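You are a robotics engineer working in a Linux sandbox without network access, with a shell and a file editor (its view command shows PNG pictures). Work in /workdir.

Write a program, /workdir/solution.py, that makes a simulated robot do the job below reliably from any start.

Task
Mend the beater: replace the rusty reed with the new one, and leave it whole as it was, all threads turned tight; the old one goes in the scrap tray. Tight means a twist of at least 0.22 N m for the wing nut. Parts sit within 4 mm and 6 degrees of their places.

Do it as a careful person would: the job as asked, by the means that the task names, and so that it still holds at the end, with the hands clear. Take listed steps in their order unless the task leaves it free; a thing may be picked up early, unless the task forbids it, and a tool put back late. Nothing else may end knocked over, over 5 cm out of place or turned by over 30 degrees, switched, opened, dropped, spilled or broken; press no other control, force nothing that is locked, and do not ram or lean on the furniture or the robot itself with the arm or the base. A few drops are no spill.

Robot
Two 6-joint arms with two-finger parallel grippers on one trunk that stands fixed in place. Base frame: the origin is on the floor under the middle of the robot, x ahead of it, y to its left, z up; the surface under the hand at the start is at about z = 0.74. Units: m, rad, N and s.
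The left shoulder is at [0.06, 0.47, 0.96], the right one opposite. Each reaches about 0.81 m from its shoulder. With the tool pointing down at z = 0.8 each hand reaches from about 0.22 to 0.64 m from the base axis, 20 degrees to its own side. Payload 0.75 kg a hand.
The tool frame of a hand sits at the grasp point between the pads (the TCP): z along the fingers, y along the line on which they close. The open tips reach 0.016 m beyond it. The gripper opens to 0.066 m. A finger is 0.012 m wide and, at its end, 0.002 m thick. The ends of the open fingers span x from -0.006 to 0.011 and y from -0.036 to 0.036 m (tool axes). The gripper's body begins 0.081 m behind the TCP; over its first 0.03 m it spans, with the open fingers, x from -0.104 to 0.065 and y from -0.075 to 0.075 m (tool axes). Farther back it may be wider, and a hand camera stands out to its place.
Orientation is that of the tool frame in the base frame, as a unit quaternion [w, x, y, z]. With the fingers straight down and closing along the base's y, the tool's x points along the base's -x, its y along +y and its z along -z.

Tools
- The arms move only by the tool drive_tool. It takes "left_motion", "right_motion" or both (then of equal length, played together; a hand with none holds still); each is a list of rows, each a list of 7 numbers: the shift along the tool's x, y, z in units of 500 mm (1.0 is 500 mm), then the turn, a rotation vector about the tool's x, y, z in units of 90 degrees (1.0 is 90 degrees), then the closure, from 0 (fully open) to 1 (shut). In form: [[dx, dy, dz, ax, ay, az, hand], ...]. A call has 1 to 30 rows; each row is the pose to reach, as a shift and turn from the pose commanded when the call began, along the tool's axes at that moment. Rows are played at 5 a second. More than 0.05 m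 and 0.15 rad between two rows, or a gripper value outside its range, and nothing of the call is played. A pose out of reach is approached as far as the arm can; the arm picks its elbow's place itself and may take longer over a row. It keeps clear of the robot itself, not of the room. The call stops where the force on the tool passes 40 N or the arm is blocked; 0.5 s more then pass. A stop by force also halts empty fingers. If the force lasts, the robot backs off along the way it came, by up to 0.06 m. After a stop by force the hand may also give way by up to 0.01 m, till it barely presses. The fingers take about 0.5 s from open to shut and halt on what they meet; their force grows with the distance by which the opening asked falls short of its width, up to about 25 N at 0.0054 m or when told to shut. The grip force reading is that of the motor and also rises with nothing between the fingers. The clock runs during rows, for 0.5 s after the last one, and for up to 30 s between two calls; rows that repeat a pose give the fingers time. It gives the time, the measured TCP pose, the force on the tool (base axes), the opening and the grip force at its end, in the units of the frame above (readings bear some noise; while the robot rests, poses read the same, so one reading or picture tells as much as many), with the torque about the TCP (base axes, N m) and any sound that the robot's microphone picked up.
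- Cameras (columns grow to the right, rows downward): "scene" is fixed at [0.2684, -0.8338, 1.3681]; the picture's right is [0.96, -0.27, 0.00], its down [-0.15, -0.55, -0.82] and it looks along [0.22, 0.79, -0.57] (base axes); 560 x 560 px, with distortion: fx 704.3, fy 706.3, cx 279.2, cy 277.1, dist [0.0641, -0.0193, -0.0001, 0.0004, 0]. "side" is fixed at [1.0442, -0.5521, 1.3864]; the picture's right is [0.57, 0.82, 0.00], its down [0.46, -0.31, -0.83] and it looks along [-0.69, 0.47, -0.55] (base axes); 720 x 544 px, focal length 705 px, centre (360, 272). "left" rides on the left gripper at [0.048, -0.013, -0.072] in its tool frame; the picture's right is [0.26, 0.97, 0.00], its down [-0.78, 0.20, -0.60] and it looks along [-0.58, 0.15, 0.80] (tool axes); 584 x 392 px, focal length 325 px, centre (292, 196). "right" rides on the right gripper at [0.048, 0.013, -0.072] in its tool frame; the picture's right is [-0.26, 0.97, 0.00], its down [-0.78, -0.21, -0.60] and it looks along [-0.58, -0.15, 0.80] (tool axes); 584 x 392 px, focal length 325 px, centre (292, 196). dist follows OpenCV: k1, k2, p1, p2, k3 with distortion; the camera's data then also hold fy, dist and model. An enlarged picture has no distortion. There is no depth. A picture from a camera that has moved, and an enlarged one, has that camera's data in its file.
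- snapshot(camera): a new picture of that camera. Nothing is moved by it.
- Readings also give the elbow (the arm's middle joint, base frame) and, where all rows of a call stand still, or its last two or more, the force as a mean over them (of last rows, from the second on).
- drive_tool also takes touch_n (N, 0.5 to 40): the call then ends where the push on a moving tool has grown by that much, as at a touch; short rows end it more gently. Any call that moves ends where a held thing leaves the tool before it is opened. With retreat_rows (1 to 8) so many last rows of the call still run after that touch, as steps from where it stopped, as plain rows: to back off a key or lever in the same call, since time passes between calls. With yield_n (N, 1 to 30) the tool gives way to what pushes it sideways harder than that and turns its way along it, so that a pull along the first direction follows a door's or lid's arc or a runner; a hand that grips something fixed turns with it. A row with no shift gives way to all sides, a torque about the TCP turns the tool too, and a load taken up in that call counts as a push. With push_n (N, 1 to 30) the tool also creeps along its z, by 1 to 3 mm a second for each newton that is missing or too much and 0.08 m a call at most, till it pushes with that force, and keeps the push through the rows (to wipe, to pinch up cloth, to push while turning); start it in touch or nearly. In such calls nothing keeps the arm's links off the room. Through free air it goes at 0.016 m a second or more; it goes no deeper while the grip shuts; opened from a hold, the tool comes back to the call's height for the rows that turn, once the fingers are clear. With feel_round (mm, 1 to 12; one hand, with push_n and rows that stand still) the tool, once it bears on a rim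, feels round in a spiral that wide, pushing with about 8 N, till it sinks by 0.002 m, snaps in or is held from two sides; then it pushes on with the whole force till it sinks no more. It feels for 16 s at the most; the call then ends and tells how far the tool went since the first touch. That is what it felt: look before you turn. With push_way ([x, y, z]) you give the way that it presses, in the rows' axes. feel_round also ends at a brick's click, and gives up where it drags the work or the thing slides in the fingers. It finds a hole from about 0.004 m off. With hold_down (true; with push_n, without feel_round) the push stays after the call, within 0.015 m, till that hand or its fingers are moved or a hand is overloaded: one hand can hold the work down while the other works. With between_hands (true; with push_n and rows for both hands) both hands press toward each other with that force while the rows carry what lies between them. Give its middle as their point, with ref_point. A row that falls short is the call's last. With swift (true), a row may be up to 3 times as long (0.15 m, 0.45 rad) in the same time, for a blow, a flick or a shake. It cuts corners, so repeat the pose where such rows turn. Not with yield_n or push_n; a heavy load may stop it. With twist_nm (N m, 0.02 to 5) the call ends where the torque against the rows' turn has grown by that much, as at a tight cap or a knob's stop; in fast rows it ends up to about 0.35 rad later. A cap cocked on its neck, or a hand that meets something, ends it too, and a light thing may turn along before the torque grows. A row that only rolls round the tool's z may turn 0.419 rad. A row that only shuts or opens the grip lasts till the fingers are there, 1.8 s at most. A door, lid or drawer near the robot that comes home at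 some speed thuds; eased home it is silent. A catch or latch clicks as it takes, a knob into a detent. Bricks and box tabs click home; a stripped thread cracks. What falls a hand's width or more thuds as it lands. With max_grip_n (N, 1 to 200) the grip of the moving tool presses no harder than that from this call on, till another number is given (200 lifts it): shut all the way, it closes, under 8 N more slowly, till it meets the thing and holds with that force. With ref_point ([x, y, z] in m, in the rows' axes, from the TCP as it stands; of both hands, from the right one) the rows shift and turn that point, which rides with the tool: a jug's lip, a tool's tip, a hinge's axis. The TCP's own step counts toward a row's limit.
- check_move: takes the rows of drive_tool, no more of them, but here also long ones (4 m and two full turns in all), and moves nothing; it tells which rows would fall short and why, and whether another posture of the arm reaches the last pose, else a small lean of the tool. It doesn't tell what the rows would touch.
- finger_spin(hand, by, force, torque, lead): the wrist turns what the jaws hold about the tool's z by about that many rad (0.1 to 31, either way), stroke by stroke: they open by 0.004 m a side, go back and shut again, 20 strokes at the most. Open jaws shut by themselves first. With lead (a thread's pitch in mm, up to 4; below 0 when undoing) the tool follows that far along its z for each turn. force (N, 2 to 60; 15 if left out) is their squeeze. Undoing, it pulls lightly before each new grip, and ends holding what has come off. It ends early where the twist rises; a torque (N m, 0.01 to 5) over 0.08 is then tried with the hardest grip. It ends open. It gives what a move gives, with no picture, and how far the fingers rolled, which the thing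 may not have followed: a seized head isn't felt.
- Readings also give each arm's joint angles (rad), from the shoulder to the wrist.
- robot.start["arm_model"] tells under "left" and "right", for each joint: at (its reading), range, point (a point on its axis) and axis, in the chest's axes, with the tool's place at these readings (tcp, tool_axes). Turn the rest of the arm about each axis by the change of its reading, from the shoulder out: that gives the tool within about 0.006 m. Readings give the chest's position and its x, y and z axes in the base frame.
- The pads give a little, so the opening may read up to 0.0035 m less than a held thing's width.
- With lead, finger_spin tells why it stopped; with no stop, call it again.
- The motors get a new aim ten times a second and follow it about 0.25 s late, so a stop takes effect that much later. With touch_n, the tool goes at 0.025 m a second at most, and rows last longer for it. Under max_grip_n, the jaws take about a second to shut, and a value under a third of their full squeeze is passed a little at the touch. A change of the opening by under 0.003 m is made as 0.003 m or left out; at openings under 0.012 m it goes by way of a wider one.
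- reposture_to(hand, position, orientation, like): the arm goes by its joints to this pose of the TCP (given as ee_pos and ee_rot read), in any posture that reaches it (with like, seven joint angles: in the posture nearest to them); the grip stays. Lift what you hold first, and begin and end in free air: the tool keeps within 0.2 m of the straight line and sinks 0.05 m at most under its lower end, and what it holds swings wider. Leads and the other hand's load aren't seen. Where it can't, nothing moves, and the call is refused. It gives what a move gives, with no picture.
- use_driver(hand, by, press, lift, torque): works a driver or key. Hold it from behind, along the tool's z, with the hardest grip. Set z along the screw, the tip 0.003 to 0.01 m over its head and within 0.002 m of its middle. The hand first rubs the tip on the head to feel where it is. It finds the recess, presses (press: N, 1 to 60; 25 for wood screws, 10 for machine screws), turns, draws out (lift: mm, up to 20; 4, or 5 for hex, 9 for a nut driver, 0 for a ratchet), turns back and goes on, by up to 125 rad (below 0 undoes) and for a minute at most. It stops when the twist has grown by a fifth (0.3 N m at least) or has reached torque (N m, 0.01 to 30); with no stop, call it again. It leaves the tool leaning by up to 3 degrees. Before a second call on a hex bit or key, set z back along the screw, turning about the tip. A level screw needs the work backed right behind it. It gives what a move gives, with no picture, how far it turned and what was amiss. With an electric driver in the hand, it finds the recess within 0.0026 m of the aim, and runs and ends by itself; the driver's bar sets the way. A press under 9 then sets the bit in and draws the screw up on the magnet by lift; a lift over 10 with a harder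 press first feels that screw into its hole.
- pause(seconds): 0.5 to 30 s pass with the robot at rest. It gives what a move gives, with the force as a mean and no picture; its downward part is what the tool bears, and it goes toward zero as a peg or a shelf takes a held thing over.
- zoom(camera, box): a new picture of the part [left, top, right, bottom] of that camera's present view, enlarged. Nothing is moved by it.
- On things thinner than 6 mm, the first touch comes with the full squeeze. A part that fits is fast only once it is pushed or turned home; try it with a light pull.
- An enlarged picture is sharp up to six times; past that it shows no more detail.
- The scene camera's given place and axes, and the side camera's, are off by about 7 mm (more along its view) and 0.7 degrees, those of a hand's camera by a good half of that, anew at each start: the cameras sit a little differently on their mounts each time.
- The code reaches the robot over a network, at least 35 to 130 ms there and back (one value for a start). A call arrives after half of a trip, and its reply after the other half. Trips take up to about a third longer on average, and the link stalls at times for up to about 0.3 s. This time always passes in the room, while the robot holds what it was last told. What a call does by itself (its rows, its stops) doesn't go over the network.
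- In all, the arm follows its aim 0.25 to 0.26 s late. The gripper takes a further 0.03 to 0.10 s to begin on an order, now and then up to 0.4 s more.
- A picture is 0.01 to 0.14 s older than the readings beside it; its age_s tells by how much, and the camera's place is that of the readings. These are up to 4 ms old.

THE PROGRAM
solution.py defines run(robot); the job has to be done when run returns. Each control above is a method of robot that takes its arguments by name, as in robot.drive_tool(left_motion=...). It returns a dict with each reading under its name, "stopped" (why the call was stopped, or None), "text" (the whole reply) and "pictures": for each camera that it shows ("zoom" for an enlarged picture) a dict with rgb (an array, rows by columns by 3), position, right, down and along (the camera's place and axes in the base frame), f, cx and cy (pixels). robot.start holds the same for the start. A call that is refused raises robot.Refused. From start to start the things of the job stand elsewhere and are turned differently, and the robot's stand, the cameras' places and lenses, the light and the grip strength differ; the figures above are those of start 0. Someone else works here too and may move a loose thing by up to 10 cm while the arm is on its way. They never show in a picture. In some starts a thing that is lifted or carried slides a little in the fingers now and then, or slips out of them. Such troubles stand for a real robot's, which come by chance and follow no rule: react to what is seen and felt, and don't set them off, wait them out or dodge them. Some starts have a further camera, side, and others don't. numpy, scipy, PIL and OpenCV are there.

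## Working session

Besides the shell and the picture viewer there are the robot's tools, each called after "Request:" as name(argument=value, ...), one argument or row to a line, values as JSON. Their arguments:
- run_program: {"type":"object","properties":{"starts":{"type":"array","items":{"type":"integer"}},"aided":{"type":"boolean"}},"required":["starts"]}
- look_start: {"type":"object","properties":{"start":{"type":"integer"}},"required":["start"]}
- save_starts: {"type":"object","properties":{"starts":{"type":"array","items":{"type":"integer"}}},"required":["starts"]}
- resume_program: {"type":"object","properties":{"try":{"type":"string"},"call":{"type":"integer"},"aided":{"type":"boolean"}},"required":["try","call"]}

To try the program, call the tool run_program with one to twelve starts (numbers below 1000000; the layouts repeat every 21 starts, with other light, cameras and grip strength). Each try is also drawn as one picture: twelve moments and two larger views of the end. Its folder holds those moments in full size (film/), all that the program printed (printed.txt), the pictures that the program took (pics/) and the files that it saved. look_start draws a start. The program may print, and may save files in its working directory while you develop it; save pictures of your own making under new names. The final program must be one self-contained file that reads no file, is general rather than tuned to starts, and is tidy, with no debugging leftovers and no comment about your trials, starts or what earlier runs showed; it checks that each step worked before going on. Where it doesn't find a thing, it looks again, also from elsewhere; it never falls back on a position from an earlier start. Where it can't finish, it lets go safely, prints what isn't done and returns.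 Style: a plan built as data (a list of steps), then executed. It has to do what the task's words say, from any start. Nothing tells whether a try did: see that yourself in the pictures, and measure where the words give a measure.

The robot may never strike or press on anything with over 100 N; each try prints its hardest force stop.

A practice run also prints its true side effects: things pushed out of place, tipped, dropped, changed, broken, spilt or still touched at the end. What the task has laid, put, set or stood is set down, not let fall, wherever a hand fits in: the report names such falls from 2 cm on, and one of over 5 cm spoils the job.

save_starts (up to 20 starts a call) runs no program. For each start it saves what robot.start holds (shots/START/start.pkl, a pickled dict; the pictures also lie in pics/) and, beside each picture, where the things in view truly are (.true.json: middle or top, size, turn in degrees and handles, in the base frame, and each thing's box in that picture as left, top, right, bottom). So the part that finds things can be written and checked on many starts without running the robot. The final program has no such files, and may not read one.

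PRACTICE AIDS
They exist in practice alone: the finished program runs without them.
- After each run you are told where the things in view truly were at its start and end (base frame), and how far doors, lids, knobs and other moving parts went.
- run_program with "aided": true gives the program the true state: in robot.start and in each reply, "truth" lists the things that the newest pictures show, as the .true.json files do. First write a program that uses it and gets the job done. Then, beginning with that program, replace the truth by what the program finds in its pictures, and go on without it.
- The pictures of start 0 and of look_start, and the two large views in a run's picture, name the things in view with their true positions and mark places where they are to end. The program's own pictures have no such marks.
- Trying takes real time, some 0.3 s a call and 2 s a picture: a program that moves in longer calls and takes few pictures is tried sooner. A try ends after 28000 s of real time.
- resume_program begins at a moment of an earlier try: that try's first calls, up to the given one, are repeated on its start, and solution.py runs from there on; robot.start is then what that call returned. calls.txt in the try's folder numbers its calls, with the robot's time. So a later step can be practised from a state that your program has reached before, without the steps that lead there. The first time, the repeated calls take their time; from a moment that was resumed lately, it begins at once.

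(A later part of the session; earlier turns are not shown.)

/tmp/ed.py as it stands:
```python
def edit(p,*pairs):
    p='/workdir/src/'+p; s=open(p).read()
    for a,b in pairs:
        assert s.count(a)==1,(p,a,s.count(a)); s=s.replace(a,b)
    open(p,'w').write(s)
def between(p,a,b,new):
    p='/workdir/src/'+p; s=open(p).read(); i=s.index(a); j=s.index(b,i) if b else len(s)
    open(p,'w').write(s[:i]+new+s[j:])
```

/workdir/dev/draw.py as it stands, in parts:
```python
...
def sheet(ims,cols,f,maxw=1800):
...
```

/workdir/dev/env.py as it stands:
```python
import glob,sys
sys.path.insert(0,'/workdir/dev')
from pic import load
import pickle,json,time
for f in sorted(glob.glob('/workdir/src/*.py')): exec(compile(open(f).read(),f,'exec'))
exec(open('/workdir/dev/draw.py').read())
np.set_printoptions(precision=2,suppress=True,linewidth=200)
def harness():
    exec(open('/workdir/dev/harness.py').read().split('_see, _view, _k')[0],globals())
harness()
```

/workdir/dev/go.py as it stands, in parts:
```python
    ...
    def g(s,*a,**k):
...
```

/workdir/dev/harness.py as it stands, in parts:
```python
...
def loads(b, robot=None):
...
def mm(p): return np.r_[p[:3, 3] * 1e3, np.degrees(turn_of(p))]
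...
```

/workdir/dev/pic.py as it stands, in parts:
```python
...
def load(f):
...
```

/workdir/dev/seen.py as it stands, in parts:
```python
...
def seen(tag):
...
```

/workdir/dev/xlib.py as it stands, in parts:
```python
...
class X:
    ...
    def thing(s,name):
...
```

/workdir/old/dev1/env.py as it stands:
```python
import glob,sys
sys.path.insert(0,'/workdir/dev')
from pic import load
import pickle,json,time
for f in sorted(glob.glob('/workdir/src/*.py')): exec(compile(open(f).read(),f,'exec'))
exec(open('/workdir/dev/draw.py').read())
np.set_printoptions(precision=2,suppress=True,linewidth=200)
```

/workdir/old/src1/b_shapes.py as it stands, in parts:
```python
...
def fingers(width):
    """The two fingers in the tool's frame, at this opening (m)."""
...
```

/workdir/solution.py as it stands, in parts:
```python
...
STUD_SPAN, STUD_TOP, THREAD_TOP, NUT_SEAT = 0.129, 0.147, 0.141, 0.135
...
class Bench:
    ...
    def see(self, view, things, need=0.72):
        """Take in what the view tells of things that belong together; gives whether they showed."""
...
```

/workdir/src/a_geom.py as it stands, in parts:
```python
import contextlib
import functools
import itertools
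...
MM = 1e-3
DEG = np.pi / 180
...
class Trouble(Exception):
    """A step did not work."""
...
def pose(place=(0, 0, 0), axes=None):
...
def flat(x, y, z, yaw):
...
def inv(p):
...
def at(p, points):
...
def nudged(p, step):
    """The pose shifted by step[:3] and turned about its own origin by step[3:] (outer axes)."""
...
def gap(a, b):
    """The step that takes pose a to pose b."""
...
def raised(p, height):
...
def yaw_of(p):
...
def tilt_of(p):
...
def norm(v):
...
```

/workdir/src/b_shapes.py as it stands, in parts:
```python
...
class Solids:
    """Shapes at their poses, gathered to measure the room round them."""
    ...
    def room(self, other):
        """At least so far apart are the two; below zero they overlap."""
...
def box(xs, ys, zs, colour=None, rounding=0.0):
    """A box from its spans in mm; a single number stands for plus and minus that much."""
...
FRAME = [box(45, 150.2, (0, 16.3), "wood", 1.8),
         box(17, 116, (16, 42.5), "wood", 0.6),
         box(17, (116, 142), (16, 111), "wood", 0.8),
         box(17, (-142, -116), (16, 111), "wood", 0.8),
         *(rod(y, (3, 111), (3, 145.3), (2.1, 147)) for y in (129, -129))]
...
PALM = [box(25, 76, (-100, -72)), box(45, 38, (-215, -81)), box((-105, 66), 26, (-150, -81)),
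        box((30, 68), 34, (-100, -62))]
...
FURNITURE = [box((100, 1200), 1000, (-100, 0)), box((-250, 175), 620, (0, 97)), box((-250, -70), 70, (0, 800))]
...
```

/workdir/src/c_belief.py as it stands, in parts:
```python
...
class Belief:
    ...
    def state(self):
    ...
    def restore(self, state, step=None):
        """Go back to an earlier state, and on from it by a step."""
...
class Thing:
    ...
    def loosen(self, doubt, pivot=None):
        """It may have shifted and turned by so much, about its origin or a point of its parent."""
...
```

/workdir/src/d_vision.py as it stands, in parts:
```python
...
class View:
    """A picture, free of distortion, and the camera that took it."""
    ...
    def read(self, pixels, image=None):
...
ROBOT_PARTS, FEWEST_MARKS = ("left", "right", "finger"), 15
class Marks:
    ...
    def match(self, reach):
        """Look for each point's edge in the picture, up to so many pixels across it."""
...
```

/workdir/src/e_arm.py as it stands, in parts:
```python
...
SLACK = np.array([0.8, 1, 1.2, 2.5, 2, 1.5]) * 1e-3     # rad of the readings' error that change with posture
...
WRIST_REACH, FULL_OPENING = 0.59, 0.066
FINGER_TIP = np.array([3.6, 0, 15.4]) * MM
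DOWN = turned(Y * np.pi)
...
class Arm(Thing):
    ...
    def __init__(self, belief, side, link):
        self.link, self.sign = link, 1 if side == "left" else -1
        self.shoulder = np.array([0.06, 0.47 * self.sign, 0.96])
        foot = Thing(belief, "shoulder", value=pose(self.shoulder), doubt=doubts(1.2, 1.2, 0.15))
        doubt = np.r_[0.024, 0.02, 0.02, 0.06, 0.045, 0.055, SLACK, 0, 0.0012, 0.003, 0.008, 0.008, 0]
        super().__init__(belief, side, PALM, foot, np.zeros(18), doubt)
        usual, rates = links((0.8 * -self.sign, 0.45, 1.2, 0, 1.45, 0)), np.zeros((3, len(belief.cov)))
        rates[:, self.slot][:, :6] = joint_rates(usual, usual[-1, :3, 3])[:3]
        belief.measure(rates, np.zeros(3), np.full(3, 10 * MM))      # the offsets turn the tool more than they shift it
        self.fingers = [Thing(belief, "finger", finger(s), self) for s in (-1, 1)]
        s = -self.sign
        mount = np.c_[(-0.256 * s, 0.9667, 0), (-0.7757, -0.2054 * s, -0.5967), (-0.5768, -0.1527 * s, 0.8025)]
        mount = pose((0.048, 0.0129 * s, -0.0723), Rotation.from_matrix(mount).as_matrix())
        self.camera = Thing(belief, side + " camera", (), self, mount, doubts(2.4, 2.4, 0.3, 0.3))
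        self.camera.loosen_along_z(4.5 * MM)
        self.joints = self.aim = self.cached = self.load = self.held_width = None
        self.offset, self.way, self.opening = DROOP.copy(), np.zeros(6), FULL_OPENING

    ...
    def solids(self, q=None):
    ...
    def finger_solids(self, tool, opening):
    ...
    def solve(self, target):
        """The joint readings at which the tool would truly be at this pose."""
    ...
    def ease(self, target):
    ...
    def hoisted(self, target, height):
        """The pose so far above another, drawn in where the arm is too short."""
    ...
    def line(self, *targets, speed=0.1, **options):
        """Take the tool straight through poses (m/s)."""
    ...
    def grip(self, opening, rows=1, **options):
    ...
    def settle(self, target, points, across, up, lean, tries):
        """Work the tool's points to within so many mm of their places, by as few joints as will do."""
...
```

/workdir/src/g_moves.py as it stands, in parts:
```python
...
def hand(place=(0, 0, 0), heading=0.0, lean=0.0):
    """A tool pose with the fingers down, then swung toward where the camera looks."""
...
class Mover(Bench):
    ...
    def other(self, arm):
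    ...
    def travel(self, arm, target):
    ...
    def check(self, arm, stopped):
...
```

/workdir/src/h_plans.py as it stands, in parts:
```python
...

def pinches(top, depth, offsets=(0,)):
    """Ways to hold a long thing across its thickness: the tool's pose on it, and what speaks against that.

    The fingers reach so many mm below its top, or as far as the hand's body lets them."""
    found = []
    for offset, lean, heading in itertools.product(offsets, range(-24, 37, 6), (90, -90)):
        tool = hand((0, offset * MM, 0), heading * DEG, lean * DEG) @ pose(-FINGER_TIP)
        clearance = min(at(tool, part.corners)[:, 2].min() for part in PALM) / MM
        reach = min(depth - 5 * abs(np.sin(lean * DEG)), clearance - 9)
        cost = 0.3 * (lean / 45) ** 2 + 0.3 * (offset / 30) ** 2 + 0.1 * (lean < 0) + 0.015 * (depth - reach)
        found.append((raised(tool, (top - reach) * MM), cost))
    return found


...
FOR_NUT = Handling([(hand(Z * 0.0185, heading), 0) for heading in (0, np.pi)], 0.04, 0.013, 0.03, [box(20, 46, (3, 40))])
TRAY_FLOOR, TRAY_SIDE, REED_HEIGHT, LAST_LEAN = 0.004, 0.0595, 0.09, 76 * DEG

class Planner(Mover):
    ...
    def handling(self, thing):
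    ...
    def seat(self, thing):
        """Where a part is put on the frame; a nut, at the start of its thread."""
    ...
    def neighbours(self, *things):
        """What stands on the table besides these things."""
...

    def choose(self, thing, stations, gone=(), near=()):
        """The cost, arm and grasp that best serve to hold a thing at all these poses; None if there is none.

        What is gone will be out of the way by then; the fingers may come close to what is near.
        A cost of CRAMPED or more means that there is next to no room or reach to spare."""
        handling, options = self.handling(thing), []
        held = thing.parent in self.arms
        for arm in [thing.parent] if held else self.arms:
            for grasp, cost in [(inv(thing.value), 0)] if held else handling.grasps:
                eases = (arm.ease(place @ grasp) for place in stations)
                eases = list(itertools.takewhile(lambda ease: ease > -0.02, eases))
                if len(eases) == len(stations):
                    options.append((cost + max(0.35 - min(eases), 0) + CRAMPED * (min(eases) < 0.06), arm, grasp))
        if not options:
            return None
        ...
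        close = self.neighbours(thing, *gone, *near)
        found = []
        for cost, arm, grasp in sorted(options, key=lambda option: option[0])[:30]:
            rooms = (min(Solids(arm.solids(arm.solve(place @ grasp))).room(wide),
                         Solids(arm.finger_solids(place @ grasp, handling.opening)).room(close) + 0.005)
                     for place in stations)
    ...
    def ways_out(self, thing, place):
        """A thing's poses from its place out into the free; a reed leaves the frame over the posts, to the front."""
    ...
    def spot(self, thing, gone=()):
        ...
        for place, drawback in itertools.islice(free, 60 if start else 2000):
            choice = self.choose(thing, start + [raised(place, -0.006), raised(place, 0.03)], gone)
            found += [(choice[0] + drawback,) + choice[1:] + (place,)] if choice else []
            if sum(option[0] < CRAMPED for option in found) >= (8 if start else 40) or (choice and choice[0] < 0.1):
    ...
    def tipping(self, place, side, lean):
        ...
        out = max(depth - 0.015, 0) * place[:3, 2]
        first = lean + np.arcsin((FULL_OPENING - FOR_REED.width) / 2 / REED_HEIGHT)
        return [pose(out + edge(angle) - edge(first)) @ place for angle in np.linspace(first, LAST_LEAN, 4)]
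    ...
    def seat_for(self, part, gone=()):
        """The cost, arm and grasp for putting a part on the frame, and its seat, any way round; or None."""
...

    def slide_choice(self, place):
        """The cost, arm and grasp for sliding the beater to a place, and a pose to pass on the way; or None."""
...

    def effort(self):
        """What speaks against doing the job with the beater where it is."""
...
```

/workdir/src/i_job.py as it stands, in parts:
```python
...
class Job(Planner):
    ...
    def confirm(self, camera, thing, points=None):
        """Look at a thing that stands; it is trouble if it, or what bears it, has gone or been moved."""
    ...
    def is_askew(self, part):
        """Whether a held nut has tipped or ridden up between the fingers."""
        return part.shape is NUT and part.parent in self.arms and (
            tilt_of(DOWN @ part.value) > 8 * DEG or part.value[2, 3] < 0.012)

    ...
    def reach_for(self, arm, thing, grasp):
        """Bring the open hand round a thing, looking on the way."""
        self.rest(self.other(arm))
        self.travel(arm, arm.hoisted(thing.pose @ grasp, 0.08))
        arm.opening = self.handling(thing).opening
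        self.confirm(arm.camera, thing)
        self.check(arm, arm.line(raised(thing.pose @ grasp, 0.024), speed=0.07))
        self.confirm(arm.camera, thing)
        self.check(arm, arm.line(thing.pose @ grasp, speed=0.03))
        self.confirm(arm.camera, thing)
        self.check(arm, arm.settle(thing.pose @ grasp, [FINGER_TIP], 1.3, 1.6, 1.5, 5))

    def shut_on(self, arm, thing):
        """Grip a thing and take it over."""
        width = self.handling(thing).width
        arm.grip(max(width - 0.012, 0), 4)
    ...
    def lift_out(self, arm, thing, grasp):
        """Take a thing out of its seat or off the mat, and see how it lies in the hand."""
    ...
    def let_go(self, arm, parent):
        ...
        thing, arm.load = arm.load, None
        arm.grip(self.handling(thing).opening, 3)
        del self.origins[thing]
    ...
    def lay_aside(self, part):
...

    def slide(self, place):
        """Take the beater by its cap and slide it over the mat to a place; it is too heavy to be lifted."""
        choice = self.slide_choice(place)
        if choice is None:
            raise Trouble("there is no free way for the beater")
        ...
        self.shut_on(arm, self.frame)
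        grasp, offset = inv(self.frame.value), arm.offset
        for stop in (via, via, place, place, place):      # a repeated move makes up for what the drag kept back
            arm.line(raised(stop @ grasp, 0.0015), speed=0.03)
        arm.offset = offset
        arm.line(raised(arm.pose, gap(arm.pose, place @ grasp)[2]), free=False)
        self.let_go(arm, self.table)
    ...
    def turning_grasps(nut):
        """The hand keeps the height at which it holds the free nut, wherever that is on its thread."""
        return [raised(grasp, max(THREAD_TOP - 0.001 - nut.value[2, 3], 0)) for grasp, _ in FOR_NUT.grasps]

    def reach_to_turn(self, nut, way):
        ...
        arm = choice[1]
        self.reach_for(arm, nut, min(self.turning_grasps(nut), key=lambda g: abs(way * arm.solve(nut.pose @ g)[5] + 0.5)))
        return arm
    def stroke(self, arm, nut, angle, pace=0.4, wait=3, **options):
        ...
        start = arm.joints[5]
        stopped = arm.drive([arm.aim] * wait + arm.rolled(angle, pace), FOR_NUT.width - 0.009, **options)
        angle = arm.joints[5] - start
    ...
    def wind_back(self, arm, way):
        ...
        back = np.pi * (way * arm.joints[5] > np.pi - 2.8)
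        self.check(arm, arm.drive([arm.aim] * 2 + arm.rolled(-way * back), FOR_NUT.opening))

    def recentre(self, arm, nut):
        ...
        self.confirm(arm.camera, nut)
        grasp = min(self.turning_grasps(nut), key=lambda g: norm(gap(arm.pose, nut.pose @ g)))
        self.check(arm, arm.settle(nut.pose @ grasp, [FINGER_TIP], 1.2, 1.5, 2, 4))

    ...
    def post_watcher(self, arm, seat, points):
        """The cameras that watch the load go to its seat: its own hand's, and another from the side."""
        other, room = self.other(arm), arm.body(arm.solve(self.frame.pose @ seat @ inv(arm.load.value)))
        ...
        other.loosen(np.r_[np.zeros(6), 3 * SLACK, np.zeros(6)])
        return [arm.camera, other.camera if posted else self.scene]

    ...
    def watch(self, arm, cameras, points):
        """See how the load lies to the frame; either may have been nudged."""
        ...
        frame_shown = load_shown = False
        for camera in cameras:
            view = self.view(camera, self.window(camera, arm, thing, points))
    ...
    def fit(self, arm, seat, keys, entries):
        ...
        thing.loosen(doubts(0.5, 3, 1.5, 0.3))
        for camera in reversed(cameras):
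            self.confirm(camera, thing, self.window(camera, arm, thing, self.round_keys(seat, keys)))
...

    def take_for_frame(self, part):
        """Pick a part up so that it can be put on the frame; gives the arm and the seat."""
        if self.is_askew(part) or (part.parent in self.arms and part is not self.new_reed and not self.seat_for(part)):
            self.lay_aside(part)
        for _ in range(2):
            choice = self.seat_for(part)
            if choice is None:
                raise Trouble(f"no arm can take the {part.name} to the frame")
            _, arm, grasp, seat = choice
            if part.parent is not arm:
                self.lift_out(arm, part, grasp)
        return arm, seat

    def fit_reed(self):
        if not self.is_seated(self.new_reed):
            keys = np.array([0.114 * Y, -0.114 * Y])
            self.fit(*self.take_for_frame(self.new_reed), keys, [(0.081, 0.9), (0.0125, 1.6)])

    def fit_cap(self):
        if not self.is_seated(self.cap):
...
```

View /tmp/a.png

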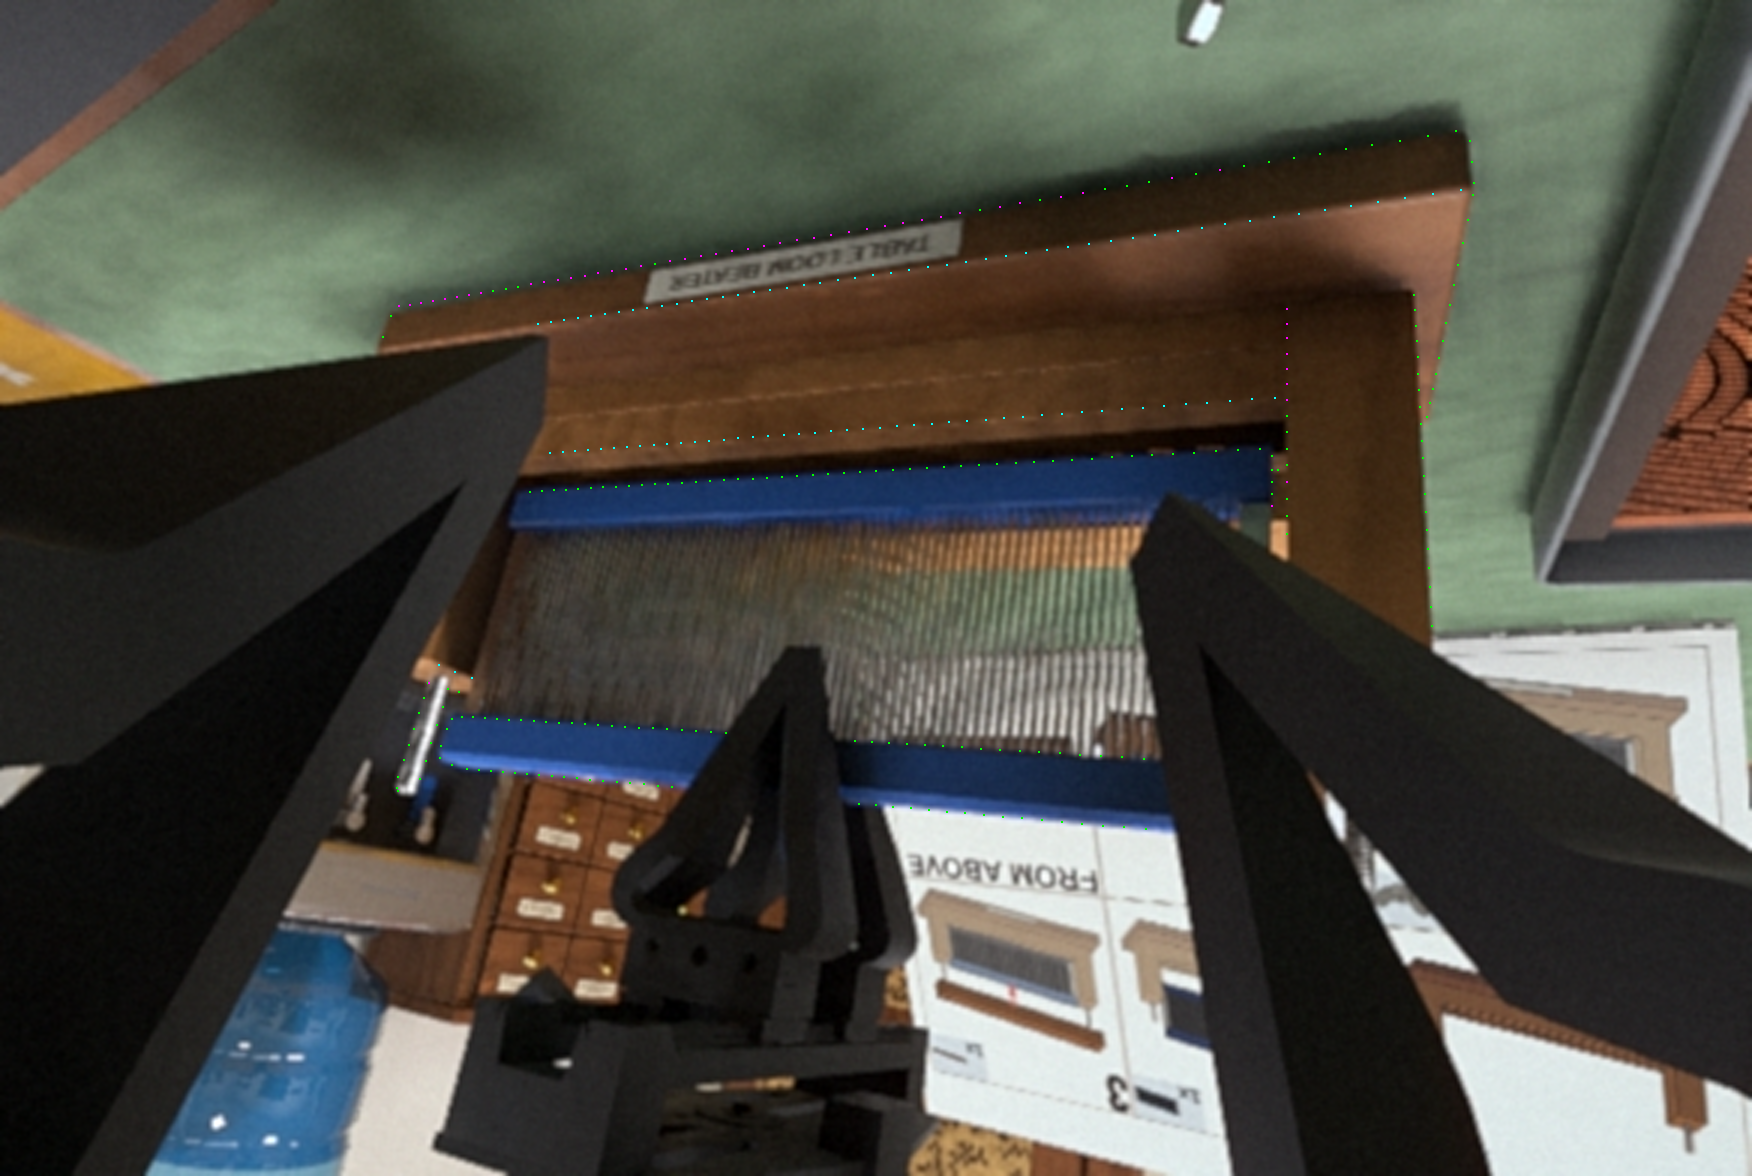

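```bash
cd /workdir && export OMP_NUM_THREADS=1 OPENBLAS_NUM_THREADS=1 && cat > dev/rw.py <<'E'
# replay the first two-camera watch of each entry in both orders; belief against truth
exec(open('/workdir/dev/seen.py').read())
import re
def vload(d,n,b):
    name,focal,centre=pickle.load(open(f'{d}/v{n:04d}.pkl','rb')); cam=[t for t in b.belief.things if t.name==name][0]
    return View(dict(f=focal[0],fy=focal[1],cx=centre[0]+.5,cy=centre[1]+.5,rgb=cv2.imread(f'{d}/v{n:04d}.png')[:,:,::-1]),cam)
TN={'new reed':('new reed',.045),'cap':('reed cap',.012)}
for d in sorted(glob.glob('/workdir/runs/'+sys.argv[1])):
    L={i:r for i,t,k,r in pickle.load(open(d+'/log.pkl','rb'))}
    S=[re.match(r'(see(\d+)_\d+) (\S+) +(.*?) (ok|too)',l) for l in open(d+'/sees.txt')]; S=[(m[1],int(m[2]),m[3],m[4]) for m in S if m]
    done=0
    for i,(tag,n,cam,what) in enumerate(S[:-3]):
        if what=='beater' and S[i+1][1]==n and S[i+2][1]==n+1 and S[i+2][2]!=cam and S[i+1][3] in TN and S[i-1][1]<n-1:
            b,v,th=seen(os.path.basename(d)+'/'+S[i-1][0]); b.see(v,th)
            last=max(k for k in L if k<=n and 'left_ee_pos' in L[k])
            for k in range(S[i-1][1],n):
                if 'left_ee_pos' in L[k]:
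                    for a in b.arms: a.read(L[k])
            arm=b.left if cam=='left' else b.right; thing=arm.load
            if not thing: continue
            o=b.other(arm); o.loosen(np.r_[np.zeros(6),3*SLACK,np.zeros(6)])
            T={t['name']:t for k in range(n-6,n+2) for t in L[k].get('truth',[])}; tn,h=TN[thing.name]
            F=flat(*T['loom beater']['centre'],yaw_of(b.frame.pose)); tru=at(inv(F),T[tn]['centre'])+Z*.0735
            V={arm.camera:vload(d,n,b),o.camera:vload(d,n+1,b)}; b.view=lambda c,p=None:V[c]; st=b.belief.state(); hw=arm.held_width; out=f'{os.path.basename(d)} {n} {thing.name}'
            for cams in ([arm.camera,o.camera],[o.camera,arm.camera]):
                b.belief.restore(st); arm.held_width=hw
                try: b.watch(arm,cams,np.zeros((1,3))); out+=f' {((at(inv(b.frame.pose)@thing.pose,Z*h)-tru)/MM).round(1)}'
                except Trouble as e: out+=' '+str(e)
            print(out,flush=True)
E
python dev/rw.py '022_start11[5]' > /tmp/r1.txt & python dev/rw.py '022_start102' > /tmp/r2.txt; wait; cat /tmp/r1.txt /tmp/r2.txt
```

```text
022_start115 253 new reed [-4.8 -1.3  2.5] [ 0.4 -1.3  2.6]
022_start115 259 new reed [1.4 1.  1.6] [1.5 0.9 1.8]
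022_start115 265 new reed [ 1.5  0.3 -1.9] [ 1.2 -0.1  2.8]
022_start115 271 new reed [ 1.7 -0.4 -1.7] [ 1.5 -0.   3.1]
022_start115 278 new reed [ 1.5  0.2 -2.1] [ 1.2 -0.8  1. ]
022_start115 309 new reed [ 0.1 -0.7 -0.5] [-0.5 -0.4 -0.2]
022_start115 313 new reed [ 0.5 -0.4  0.3] [ 0.5 -0.5  0.2]
022_start115 317 new reed [ 0.  -1.3  0.3] [ 0.1 -1.3  0.3]
022_start115 326 new reed [ 0.6 -0.5 -0.5] [ 0.6 -0.5 -0.4]
022_start115 330 new reed [ 0.4 -0.1 -0.8] [ 0.4 -0.1 -0.9]
022_start115 333 new reed [ 1.1 -0.6 -0.7] [ 1.  -0.6 -0.2]
022_start115 352 cap [ 0.9 -0.6 -0.1] [ 0.9 -0.6 -0.1]
022_start115 356 cap [ 0.8 -0.7 -0.1] [ 0.8 -0.7 -0.1]
022_start115 361 cap [ 0.9 -1.1 -0.1] [ 0.9 -1.1 -0. ]
022_start115 365 cap [ 0.9 -1.1 -1.5] [-0.3 -0.2 -0.9]
022_start102 223 new reed [ 0.5 -0.7 -1.3] [ 0.5 -0.6 -1.3]
022_start102 226 new reed [ 0.8 -1.5 -0.9] [ 0.8 -1.5 -0.8]
022_start102 232 new reed [ 0.6 -0.8 -1.4] [ 0.4 -0.  -1.7]
022_start102 236 new reed [ 0.9 -1.1 -1.7] [ 0.9 -1.  -1.6]
022_start102 241 new reed [ 0.8 -1.1 -1.6] [ 0.9 -1.2 -1.7]
022_start102 244 new reed [ 1.1 -1.  -1. ] [ 1.1 -1.  -1. ]
022_start102 247 new reed [ 0.4 -0.6 -1.8] [ 0.5 -0.5 -1.8]
022_start102 253 new reed [ 0.5 -0.2 -1.6] [ 0.5 -0.2 -1.6]
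022_start102 256 new reed [ 1.1  0.6 -0.9] [ 1.   0.4 -2.9]
022_start102 298 cap [-0.9 -0.5  0.4] [-0.8 -0.5  0.4]
```

```bash
cd /workdir && export OMP_NUM_THREADS=1 OPENBLAS_NUM_THREADS=1 && python - <<'E'
exec(open('/tmp/ed.py').read())
edit('i_job.py',('return [arm.camera, other.camera if posted else self.scene]','return [other.camera if posted else self.scene, arm.camera]'),
('''"""The cameras that watch the load go to its seat: its own hand's, and another from the side."""''','''"""The cameras that watch the load go to its seat: one from the side and, with the last word, its own hand's."""'''),
('for camera in reversed(cameras):','for camera in cameras:'))
E
cat >> dev/seen.py <<'E'
def state(d,tag):
    return loads(open(sorted(glob.glob(f'/workdir/runs/{d}/state{tag}*.pkl'))[0],'rb').read())
def plan_view(b,extra=(),k=1200):
    "top view: x up, y left"
    im=np.zeros((int(.6*k),int(1.1*k),3),np.uint8); px=lambda p:np.c_[(.55-p[:,1])*k,(.7-p[:,0])*k].astype(np.int32)
    for p in px(b.mat.cells[b.mat.bare>0]): cv2.circle(im,tuple(map(int,p)),4,(30,80,30),-1)
    S=[(s,(255,255,255)) for t in b.belief.things if t.name not in ROBOT_PARTS for s in t.solids()]+[(s,(90,90,255)) for s in b.keep_out+[(FURNITURE[1:],b.table.pose)]]+[(s,(255,200,0)) for s in extra]
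    for (shape,where),c in S:
        for part in shape: cv2.polylines(im,[cv2.convexHull(px(at(where,part.corners)))],True,c,1)
    return im
E
cat > /tmp/t.py <<'E'
exec(open('/workdir/dev/seen.py').read())
b=state('022_start118','12_'); ims=[plan_view(b,[(FRAME,b.home)],800)]
around=b.neighbours(b.frame); print(Solids([(FRAME,b.home)]).room(around),Solids([(FRAME,b.frame.pose)]).room(around),b.choose(b.frame,[b.frame.pose,raised(b.frame.pose,.02),b.home]) is None,b.choose(b.frame,[b.frame.pose]) is None,b.choose(b.frame,[b.home]) is None)
b=state('022_start117','R_433'); ims.append(plan_view(b,k=800)); n=b.nuts['left']; print(mm(n.pose))
sheet(ims,2,'/tmp/a.png')
E
python /tmp/t.py; grep -h "^\[3\]\|beater w" runs/022_start118/trace.txt; python /tmp/sl.py runs/022_start118 | cut -c1-300
```

```text
0.02133851467611525 0.022454279959509438 False False False
[233.64 172.41 738.2    0.    -0.    80.81]
[3] bring the beater within reach call 38 t 141
45 shut_on right beater w0.0335
tart118 45 r [462, -105, 869] b[460, -105, 813]-90/0 | [380, -121, 869] b[381, -120, 814]-76/1 | [372, -120, 869] b[371, -119, 813]-76/0 | [347, -83, 869] b[346, -82, 813]-70/0 | [340, -74, 869] b[339, -73, 813]-69/0
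```

View /tmp/a.png

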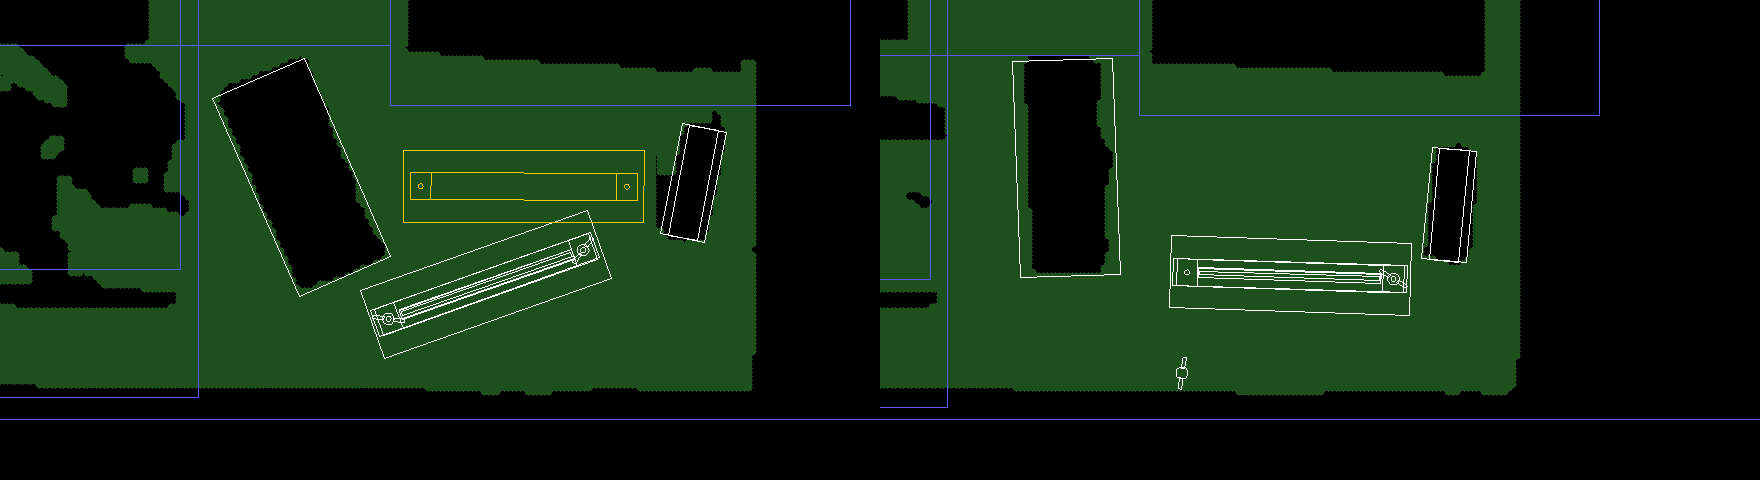

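```bash
cd /workdir && export OMP_NUM_THREADS=1 OPENBLAS_NUM_THREADS=1 && python - <<'E'
exec(open('/tmp/ed.py').read())
edit('a_geom.py',('import contextlib\n','import collections\nimport contextlib\n'))
between('h_plans.py','def pinches(','TRAY_FLOOR, TRAY_SIDE','''# The tool's pose on a thing, what speaks against it, and the hand's opening when it holds and when it comes or goes.
Grasp = collections.namedtuple("Grasp", "tool cost width opening")
# A kind of thing's proper grasps and those for an awkward lie, how far it is lifted out and its room on the mat.
Handling = collections.namedtuple("Handling", "grasps makeshifts lift space")


def pinches(top, depth, width, opening, offsets=(0,), headings=(90, -90), lie=np.eye(4)):
    """Grasps across a thing as it lies; the fingers reach so many mm below its top, if the hand's body lets them."""
    found = []
    for offset, lean, heading in itertools.product(offsets, range(-24, 37, 6), headings):
        tool = hand((0, offset * MM, 0), heading * DEG, lean * DEG) @ pose(-FINGER_TIP)
        clearance = min(at(tool, part.corners)[:, 2].min() for part in PALM) / MM
        reach = min(depth - 5 * abs(np.sin(lean * DEG)), clearance - 9)
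        cost = 0.3 * (lean / 45) ** 2 + 0.3 * (offset / 30) ** 2 + 0.1 * (lean < 0) + 0.015 * (depth - reach)
        cost += 0.2 * abs(np.cos(heading * DEG))
        found.append(Grasp(inv(lie) @ raised(tool, (top - reach) * MM), cost, width * MM, opening * MM))
    return found


REED_DEPTH, REED_WIDTH, WING_SPAN, NUT_OPENING, CRAMPED = 36, 0.012, 0.04, 0.053, 2.0
FOR_FRAME = Handling(pinches(135, 21, 34, 58), [], 0.012, [])
FOR_CAP = Handling(pinches(24, 20.5, 34, 56), pinches(24, 20.5, 34, 56, (0, -20, 20, -40, 40)), 0.05,
                   [box(25, 154, (3, 60)), box(52, 30, (3, 80)), box(78, 30, (80, 200))])
FOR_REED = Handling(pinches(90, REED_DEPTH, 12, 40, (0, -13, 13, -26, 26)), [], 0.04, [box(30, 122, (3, 95))])
FOR_NUT = Handling([Grasp(hand(Z * 0.0185, heading), 0, WING_SPAN, NUT_OPENING) for heading in (0, np.pi)],
                   pinches(21, 18, 14.6, 30, headings=(90, -90, 65, -65, 115, -115)), 0.03, [box(20, 46, (3, 40))])
''')
between('h_plans.py','    def choose(self','        if not options:','''    def choose(self, thing, stations, gone=(), near=(), grasps=None):
        """The cost, arm and grasp that best serve to hold a thing at all these poses; None if there is none.

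        What is gone will be out of the way by then; the fingers may come close to what is near.
        A cost of CRAMPED or more means that there is next to no room or reach to spare."""
        held, options = thing.parent in self.arms and not grasps, []
        for arm in [thing.parent] if held else self.arms:
            own = [arm.grasp._replace(tool=inv(thing.value), cost=0)] if held else None
            for grasp in own or grasps or self.handling(thing).grasps:
                eases = (arm.ease(place @ grasp.tool) for place in stations)
                eases = list(itertools.takewhile(lambda ease: ease > -0.02, eases))
                if len(eases) == len(stations):
                    options.append((grasp.cost + max(0.35 - min(eases), 0) + CRAMPED * (min(eases) < 0.06), arm, grasp))
''')
edit('h_plans.py',('''            rooms = (min(Solids(arm.solids(arm.solve(place @ grasp))).room(wide),
                         Solids(arm.finger_solids(place @ grasp, handling.opening)).room(close) + 0.005)''',
'''            rooms = (min(Solids(arm.solids(arm.solve(place @ grasp.tool))).room(wide),
                         Solids(arm.finger_solids(place @ grasp.tool, grasp.opening)).room(close) + 0.005)'''),
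('sorted(options, key=lambda option: option[0])[:30]','sorted(options, key=lambda option: option[0])[:90 if grasps else 30]'),
('(FULL_OPENING - FOR_REED.width)','(FULL_OPENING - REED_WIDTH)'),
('''            choice = self.choose(thing, start + [raised(place, -0.006), raised(place, 0.03)], gone)
''','''            stations = [raised(place, -0.006), raised(place, 0.03)]
            choice = self.choose(thing, start + stations, gone)
            if choice and not start:                  # it has to be picked up again in the proper way
                again = self.choose(thing, stations, gone, grasps=self.handling(thing).grasps)
                choice = again and (max(choice[0], again[0]),) + choice[1:]
'''))
between('h_plans.py','    def slide_choice(self','    def effort(self','''    def slide_choice(self, place, least=0.008):
        """The cost, arm and grasp for sliding the beater to a place, and a pose to pass on the way; or None."""
        here, around = self.frame.pose, self.neighbours(self.frame)
        choice, step = self.choose(self.frame, [here, raised(here, 0.02), place]), gap(here, place)

        def room(where):
            return Solids([(FRAME, where)]).room(around)

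        ample = min(0.02, room(here), room(place))
        best, most = None, min(least, 0.7 * ample)
        for aside, share, turning in itertools.product((0, 10, -10, 22, -22, 35, -35, 50, -50), (0.5, 0.25, 0.75), (0, 1, -1)):
            if choice and most < ample - 0.002:
                via = nudged(here, np.r_[step[:3] * share + Y * aside * MM, step[3:] * np.clip(share + 0.5 * turning, 0, 1)])
                rooms = (room(nudged(end, gap(end, via) * k)) for k in (1, 0.5, 0.25, 0.75) for end in (here, place))
                rooms = list(itertools.takewhile(lambda found: found > most + 0.001, rooms))
                if len(rooms) == 8:
                    best, most = via, min(rooms)
        return None if best is None else choice + (best,)

''')
edit('e_arm.py',('self.joints = self.aim = self.cached = self.load = self.held_width = None','self.joints = self.aim = self.cached = self.load = self.grasp = self.held_width = None'))
edit('i_job.py',
('''        self.travel(arm, arm.hoisted(thing.pose @ grasp, 0.08))
        arm.opening = self.handling(thing).opening
        self.confirm(arm.camera, thing)
        self.check(arm, arm.line(raised(thing.pose @ grasp, 0.024), speed=0.07))
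        self.confirm(arm.camera, thing)
        self.check(arm, arm.line(thing.pose @ grasp, speed=0.03))
        self.confirm(arm.camera, thing)
        self.check(arm, arm.settle(thing.pose @ grasp, [FINGER_TIP], 1.3, 1.6, 1.5, 5))''',
'''        self.travel(arm, arm.hoisted(thing.pose @ grasp.tool, 0.08))
        arm.grasp, arm.opening = grasp, grasp.opening
        self.confirm(arm.camera, thing)
        self.check(arm, arm.line(raised(thing.pose @ grasp.tool, 0.024), speed=0.07))
        self.confirm(arm.camera, thing)
        self.check(arm, arm.line(thing.pose @ grasp.tool, speed=0.03))
        self.confirm(arm.camera, thing)
        self.check(arm, arm.settle(thing.pose @ grasp.tool, [FINGER_TIP], 1.3, 1.6, 1.5, 5))'''),
('width = self.handling(thing).width','width = arm.grasp.width'),
('arm.grip(self.handling(thing).opening, 3)','arm.grip(arm.grasp.opening, 3)'),
('''    def slide(self, place):''','''    def slide(self, place):'''),
('choice = self.slide_choice(place)\n        if choice is None:','choice = self.slide_choice(place, least=-0.01)\n        if choice is None:'),
('''        grasp, offset = inv(self.frame.value), arm.offset
        for stop in (via, via, place, place, place):      # a repeated move makes up for what the drag kept back
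            arm.line(raised(stop @ grasp, 0.0015), speed=0.03)''','''        tool, offset = inv(self.frame.value), arm.offset
        for stop in (via, via, place, place, place):      # a repeated move makes up for what the drag kept back
            arm.line(raised(stop @ tool, 0.0015), speed=0.03)'''),
('gap(arm.pose, place @ grasp)[2]','gap(arm.pose, place @ tool)[2]'),
('''        return [raised(grasp, max(THREAD_TOP - 0.001 - nut.value[2, 3], 0)) for grasp, _ in FOR_NUT.grasps]''',
'''        height = max(THREAD_TOP - 0.001 - nut.value[2, 3], 0)
        return [grasp._replace(tool=raised(grasp.tool, height)) for grasp in FOR_NUT.grasps]'''),
('''        self.reach_for(arm, nut, min(self.turning_grasps(nut), key=lambda g: abs(way * arm.solve(nut.pose @ g)[5] + 0.5)))''',
'''        grasp = min(self.turning_grasps(nut), key=lambda g: abs(way * arm.solve(nut.pose @ g.tool)[5] + 0.5))
        self.reach_for(arm, nut, grasp)'''),
('''        grasp = min(self.turning_grasps(nut), key=lambda g: norm(gap(arm.pose, nut.pose @ g)))
        self.check(arm, arm.settle(nut.pose @ grasp, [FINGER_TIP], 1.2, 1.5, 2, 4))''',
'''        tool = min((nut.pose @ grasp.tool for grasp in self.turning_grasps(nut)), key=lambda t: norm(gap(arm.pose, t)))
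        self.check(arm, arm.settle(tool, [FINGER_TIP], 1.2, 1.5, 2, 4))'''),
('''"""Whether a held nut has tipped or ridden up between the fingers."""''','''"""Whether a nut is held by its hub, or has tipped or ridden up between the fingers."""'''),
('''tilt_of(DOWN @ part.value) > 8 * DEG or part.value[2, 3] < 0.012)''','''tilt_of(DOWN @ part.value) > 8 * DEG or part.value[2, 3] < 0.012 or part.parent.grasp.width < WING_SPAN)'''))
s=open('src/i_job.py').read().replace('FOR_NUT.width','WING_SPAN').replace('FOR_NUT.opening','NUT_OPENING'); open('src/i_job.py','w').write(s)
between('i_job.py','    def take_for_frame(self','    def fit_reed','''    def take_for_frame(self, part):
        """Get a part into a hand so that it can be put on the frame; gives the arm and the seat."""
        for _ in range(6):
            choice = None if self.is_askew(part) else self.seat_for(part)
            if part.parent not in self.arms:
                makeshifts = self.handling(part).makeshifts
                choice = choice or (makeshifts and self.choose(part, self.ways_out(part, part.pose), grasps=makeshifts))
                if not choice:
                    break
                self.lift_out(choice[1], part, choice[2])
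            elif choice:
                return choice[1], choice[3]
            elif part is self.new_reed:
                break
            else:
                self.lay_aside(part)
        raise Trouble(f"no arm can take the {part.name} to the frame")

''')
E
cat > /tmp/t.py <<'E'
exec(open('/workdir/dev/seen.py').read())
b=state('022_start118','12_'); t0=time.time(); c=b.slide_choice(b.home,-0.01); print(time.time()-t0,mm(c[3]),mm(b.frame.pose),mm(b.home))
around=b.neighbours(b.frame); print([round(Solids([(FRAME,nudged(e,gap(e,c[3])*k))]).room(around)*1e3) for e in (b.frame.pose,b.home) for k in np.linspace(0,1,6)])
b=state('022_start117','R_433'); n=b.nuts['left']; print(b.seat_for(n)); c=b.choose(n,b.ways_out(n,n.pose),grasps=FOR_NUT.makeshifts); print(c[0],c[1].name,mm(c[2].tool))
E
python /tmp/t.py; grep -n "grasp\|desc" dev/mock.py | head; cat build.py
```

```text
0.05761837959289551 [ 374.96 -104.27  739.1     0.      0.     19.5 ] [344.35 -57.43 739.09   0.     0.    19.5 ] [ 466.78 -104.78  739.12    0.      0.     -0.13]
[22, 21, 20, 18, 16, 14, 21, 18, 16, 13, 13, 14]
None
0.013172968078407348 left [   0.      1.97   19.21 -124.19  124.19    6.51]
14:def desc(c):
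import sys,glob,base64,re,os
src=''.join(open(f).read() for f in sorted(glob.glob('/workdir/src/*.py')))
if len(sys.argv)>1:
    src+=open('/workdir/dev/harness.py').read()+open('/workdir/dev/draw.py').read()
    if len(sys.argv)>2:
        src+='STATE=%r\n'%base64.b64encode(open(sys.argv[2],'rb').read()).decode()
        src+='N0=%s\n'%re.findall(r'_(\d+)\.pkl',sys.argv[2])[0]
    else: src+='STATE=None\nN0=0\n'
    src+='LAST=%s\n'%os.environ.get('LAST','99')
    src+=open('/workdir/dev/'+sys.argv[1]).read()
open('/workdir/solution.py','w').write(src); compile(src,'s','exec'); print(len(src.splitlines()),'lines')
```

```bash
cd /workdir && export OMP_NUM_THREADS=1 OPENBLAS_NUM_THREADS=1 && sed -n 1,20p dev/mock.py | cut -c1-220; sed -i 's/c\[2\]\([^.]\)/c[2].tool\1/g' dev/mock.py; (timeout 500 python dev/t5.py 0 5 13 17 > /tmp/r1.txt 2>&1 & timeout 500 python dev/t5.py 20 8 12 11 > /tmp/r2.txt 2>&1; wait); cat /tmp/r1.txt /tmp/r2.txt
```

```text
# kinematic stand-in for the robot, for checking the planning offline
exec(open('/workdir/dev/env.py').read())
T=pickle.load(open('/workdir/dev/layouts.pkl','rb'))
class R: pass
def setup(i,cls):
    r=R(); r.start=pickle.load(open(f'/workdir/shots/{i}/start.pkl','rb')); b=cls(r)
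    tr=lambda n:[t for t in T[i] if t['name']==n][0]
    for th,n,o in((b.frame,'loom beater',90),(b.block,'new reed',90),(b.tray,'scrap tray',0)):
        t=tr(n); th.place(flat(*t['centre'][:2],0,np.radians(t['yaw']+o)),doubts(1,0,0,1)); b.mark_found(th,True)
    x,y=b.frame.pose[:2,3]; c=b.mat.cells
    b.mat.bare[:]=(c[...,0]>max(x-.256+.015,.18))&(c[...,1]>y-.3+.015)&(c[...,0]<x+.11)&(c[...,1]<y+.41)
    b.keep_out=[(NEIGHBOURS,pose(b.frame.pose[:3,3]))]
    return b
def desc(c):
    if c is None: return 'NONE'
    g=c[2]; return f'{c[0]:.2f} {c[1].name[0]} lean{np.degrees(np.arcsin(-g[2,0]*-1)):.0f} off{at(g,FINGER_TIP)[1]*1e3:.0f}'
0 [717, 719] ['0.0', '0.0', '0.0', '0.0'] pics 129 [350. -95. -10.] 0.38 l lean-24 off0 22s
5 [732, 735] ['0.0', '0.0', '0.1', '0.0'] pics 130 [360.  15.   0.] 0.01 l lean-6 off0 26s
13 [730, 733] ['0.0', '0.0', '0.0', '0.0'] pics 129 [ 390. -105.   10.] 0.43 l lean-30 off13 25s
17 [720, 723] ['0.0', '0.0', '0.0', '0.0'] pics 130 [390. -45.  -0.] 0.22 l lean-24 off0 53s
20 [734, 737] ['0.0', '0.0', '0.0', '0.0'] pics 130 [360. -25.  -0.] 0.04 l lean-12 off0 19s
8 [715, 718] ['0.1', '0.0', '0.2', '0.0'] pics 130 [360.  30.   0.] 0.00 l lean-0 off0 32s
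12 [733, 736] ['0.0', '0.0', '0.0', '0.0'] pics 129 [360.  30. -20.] 0.00 l lean-0 off0 45s
11 [709, 712] ['0.0', '0.0', '0.0', '0.0'] pics 130 [360. -10.  -0.] 0.09 l lean-6 off0 28s
```

```bash
cd /workdir && python build.py go.py
```

```text
2110 lines
```

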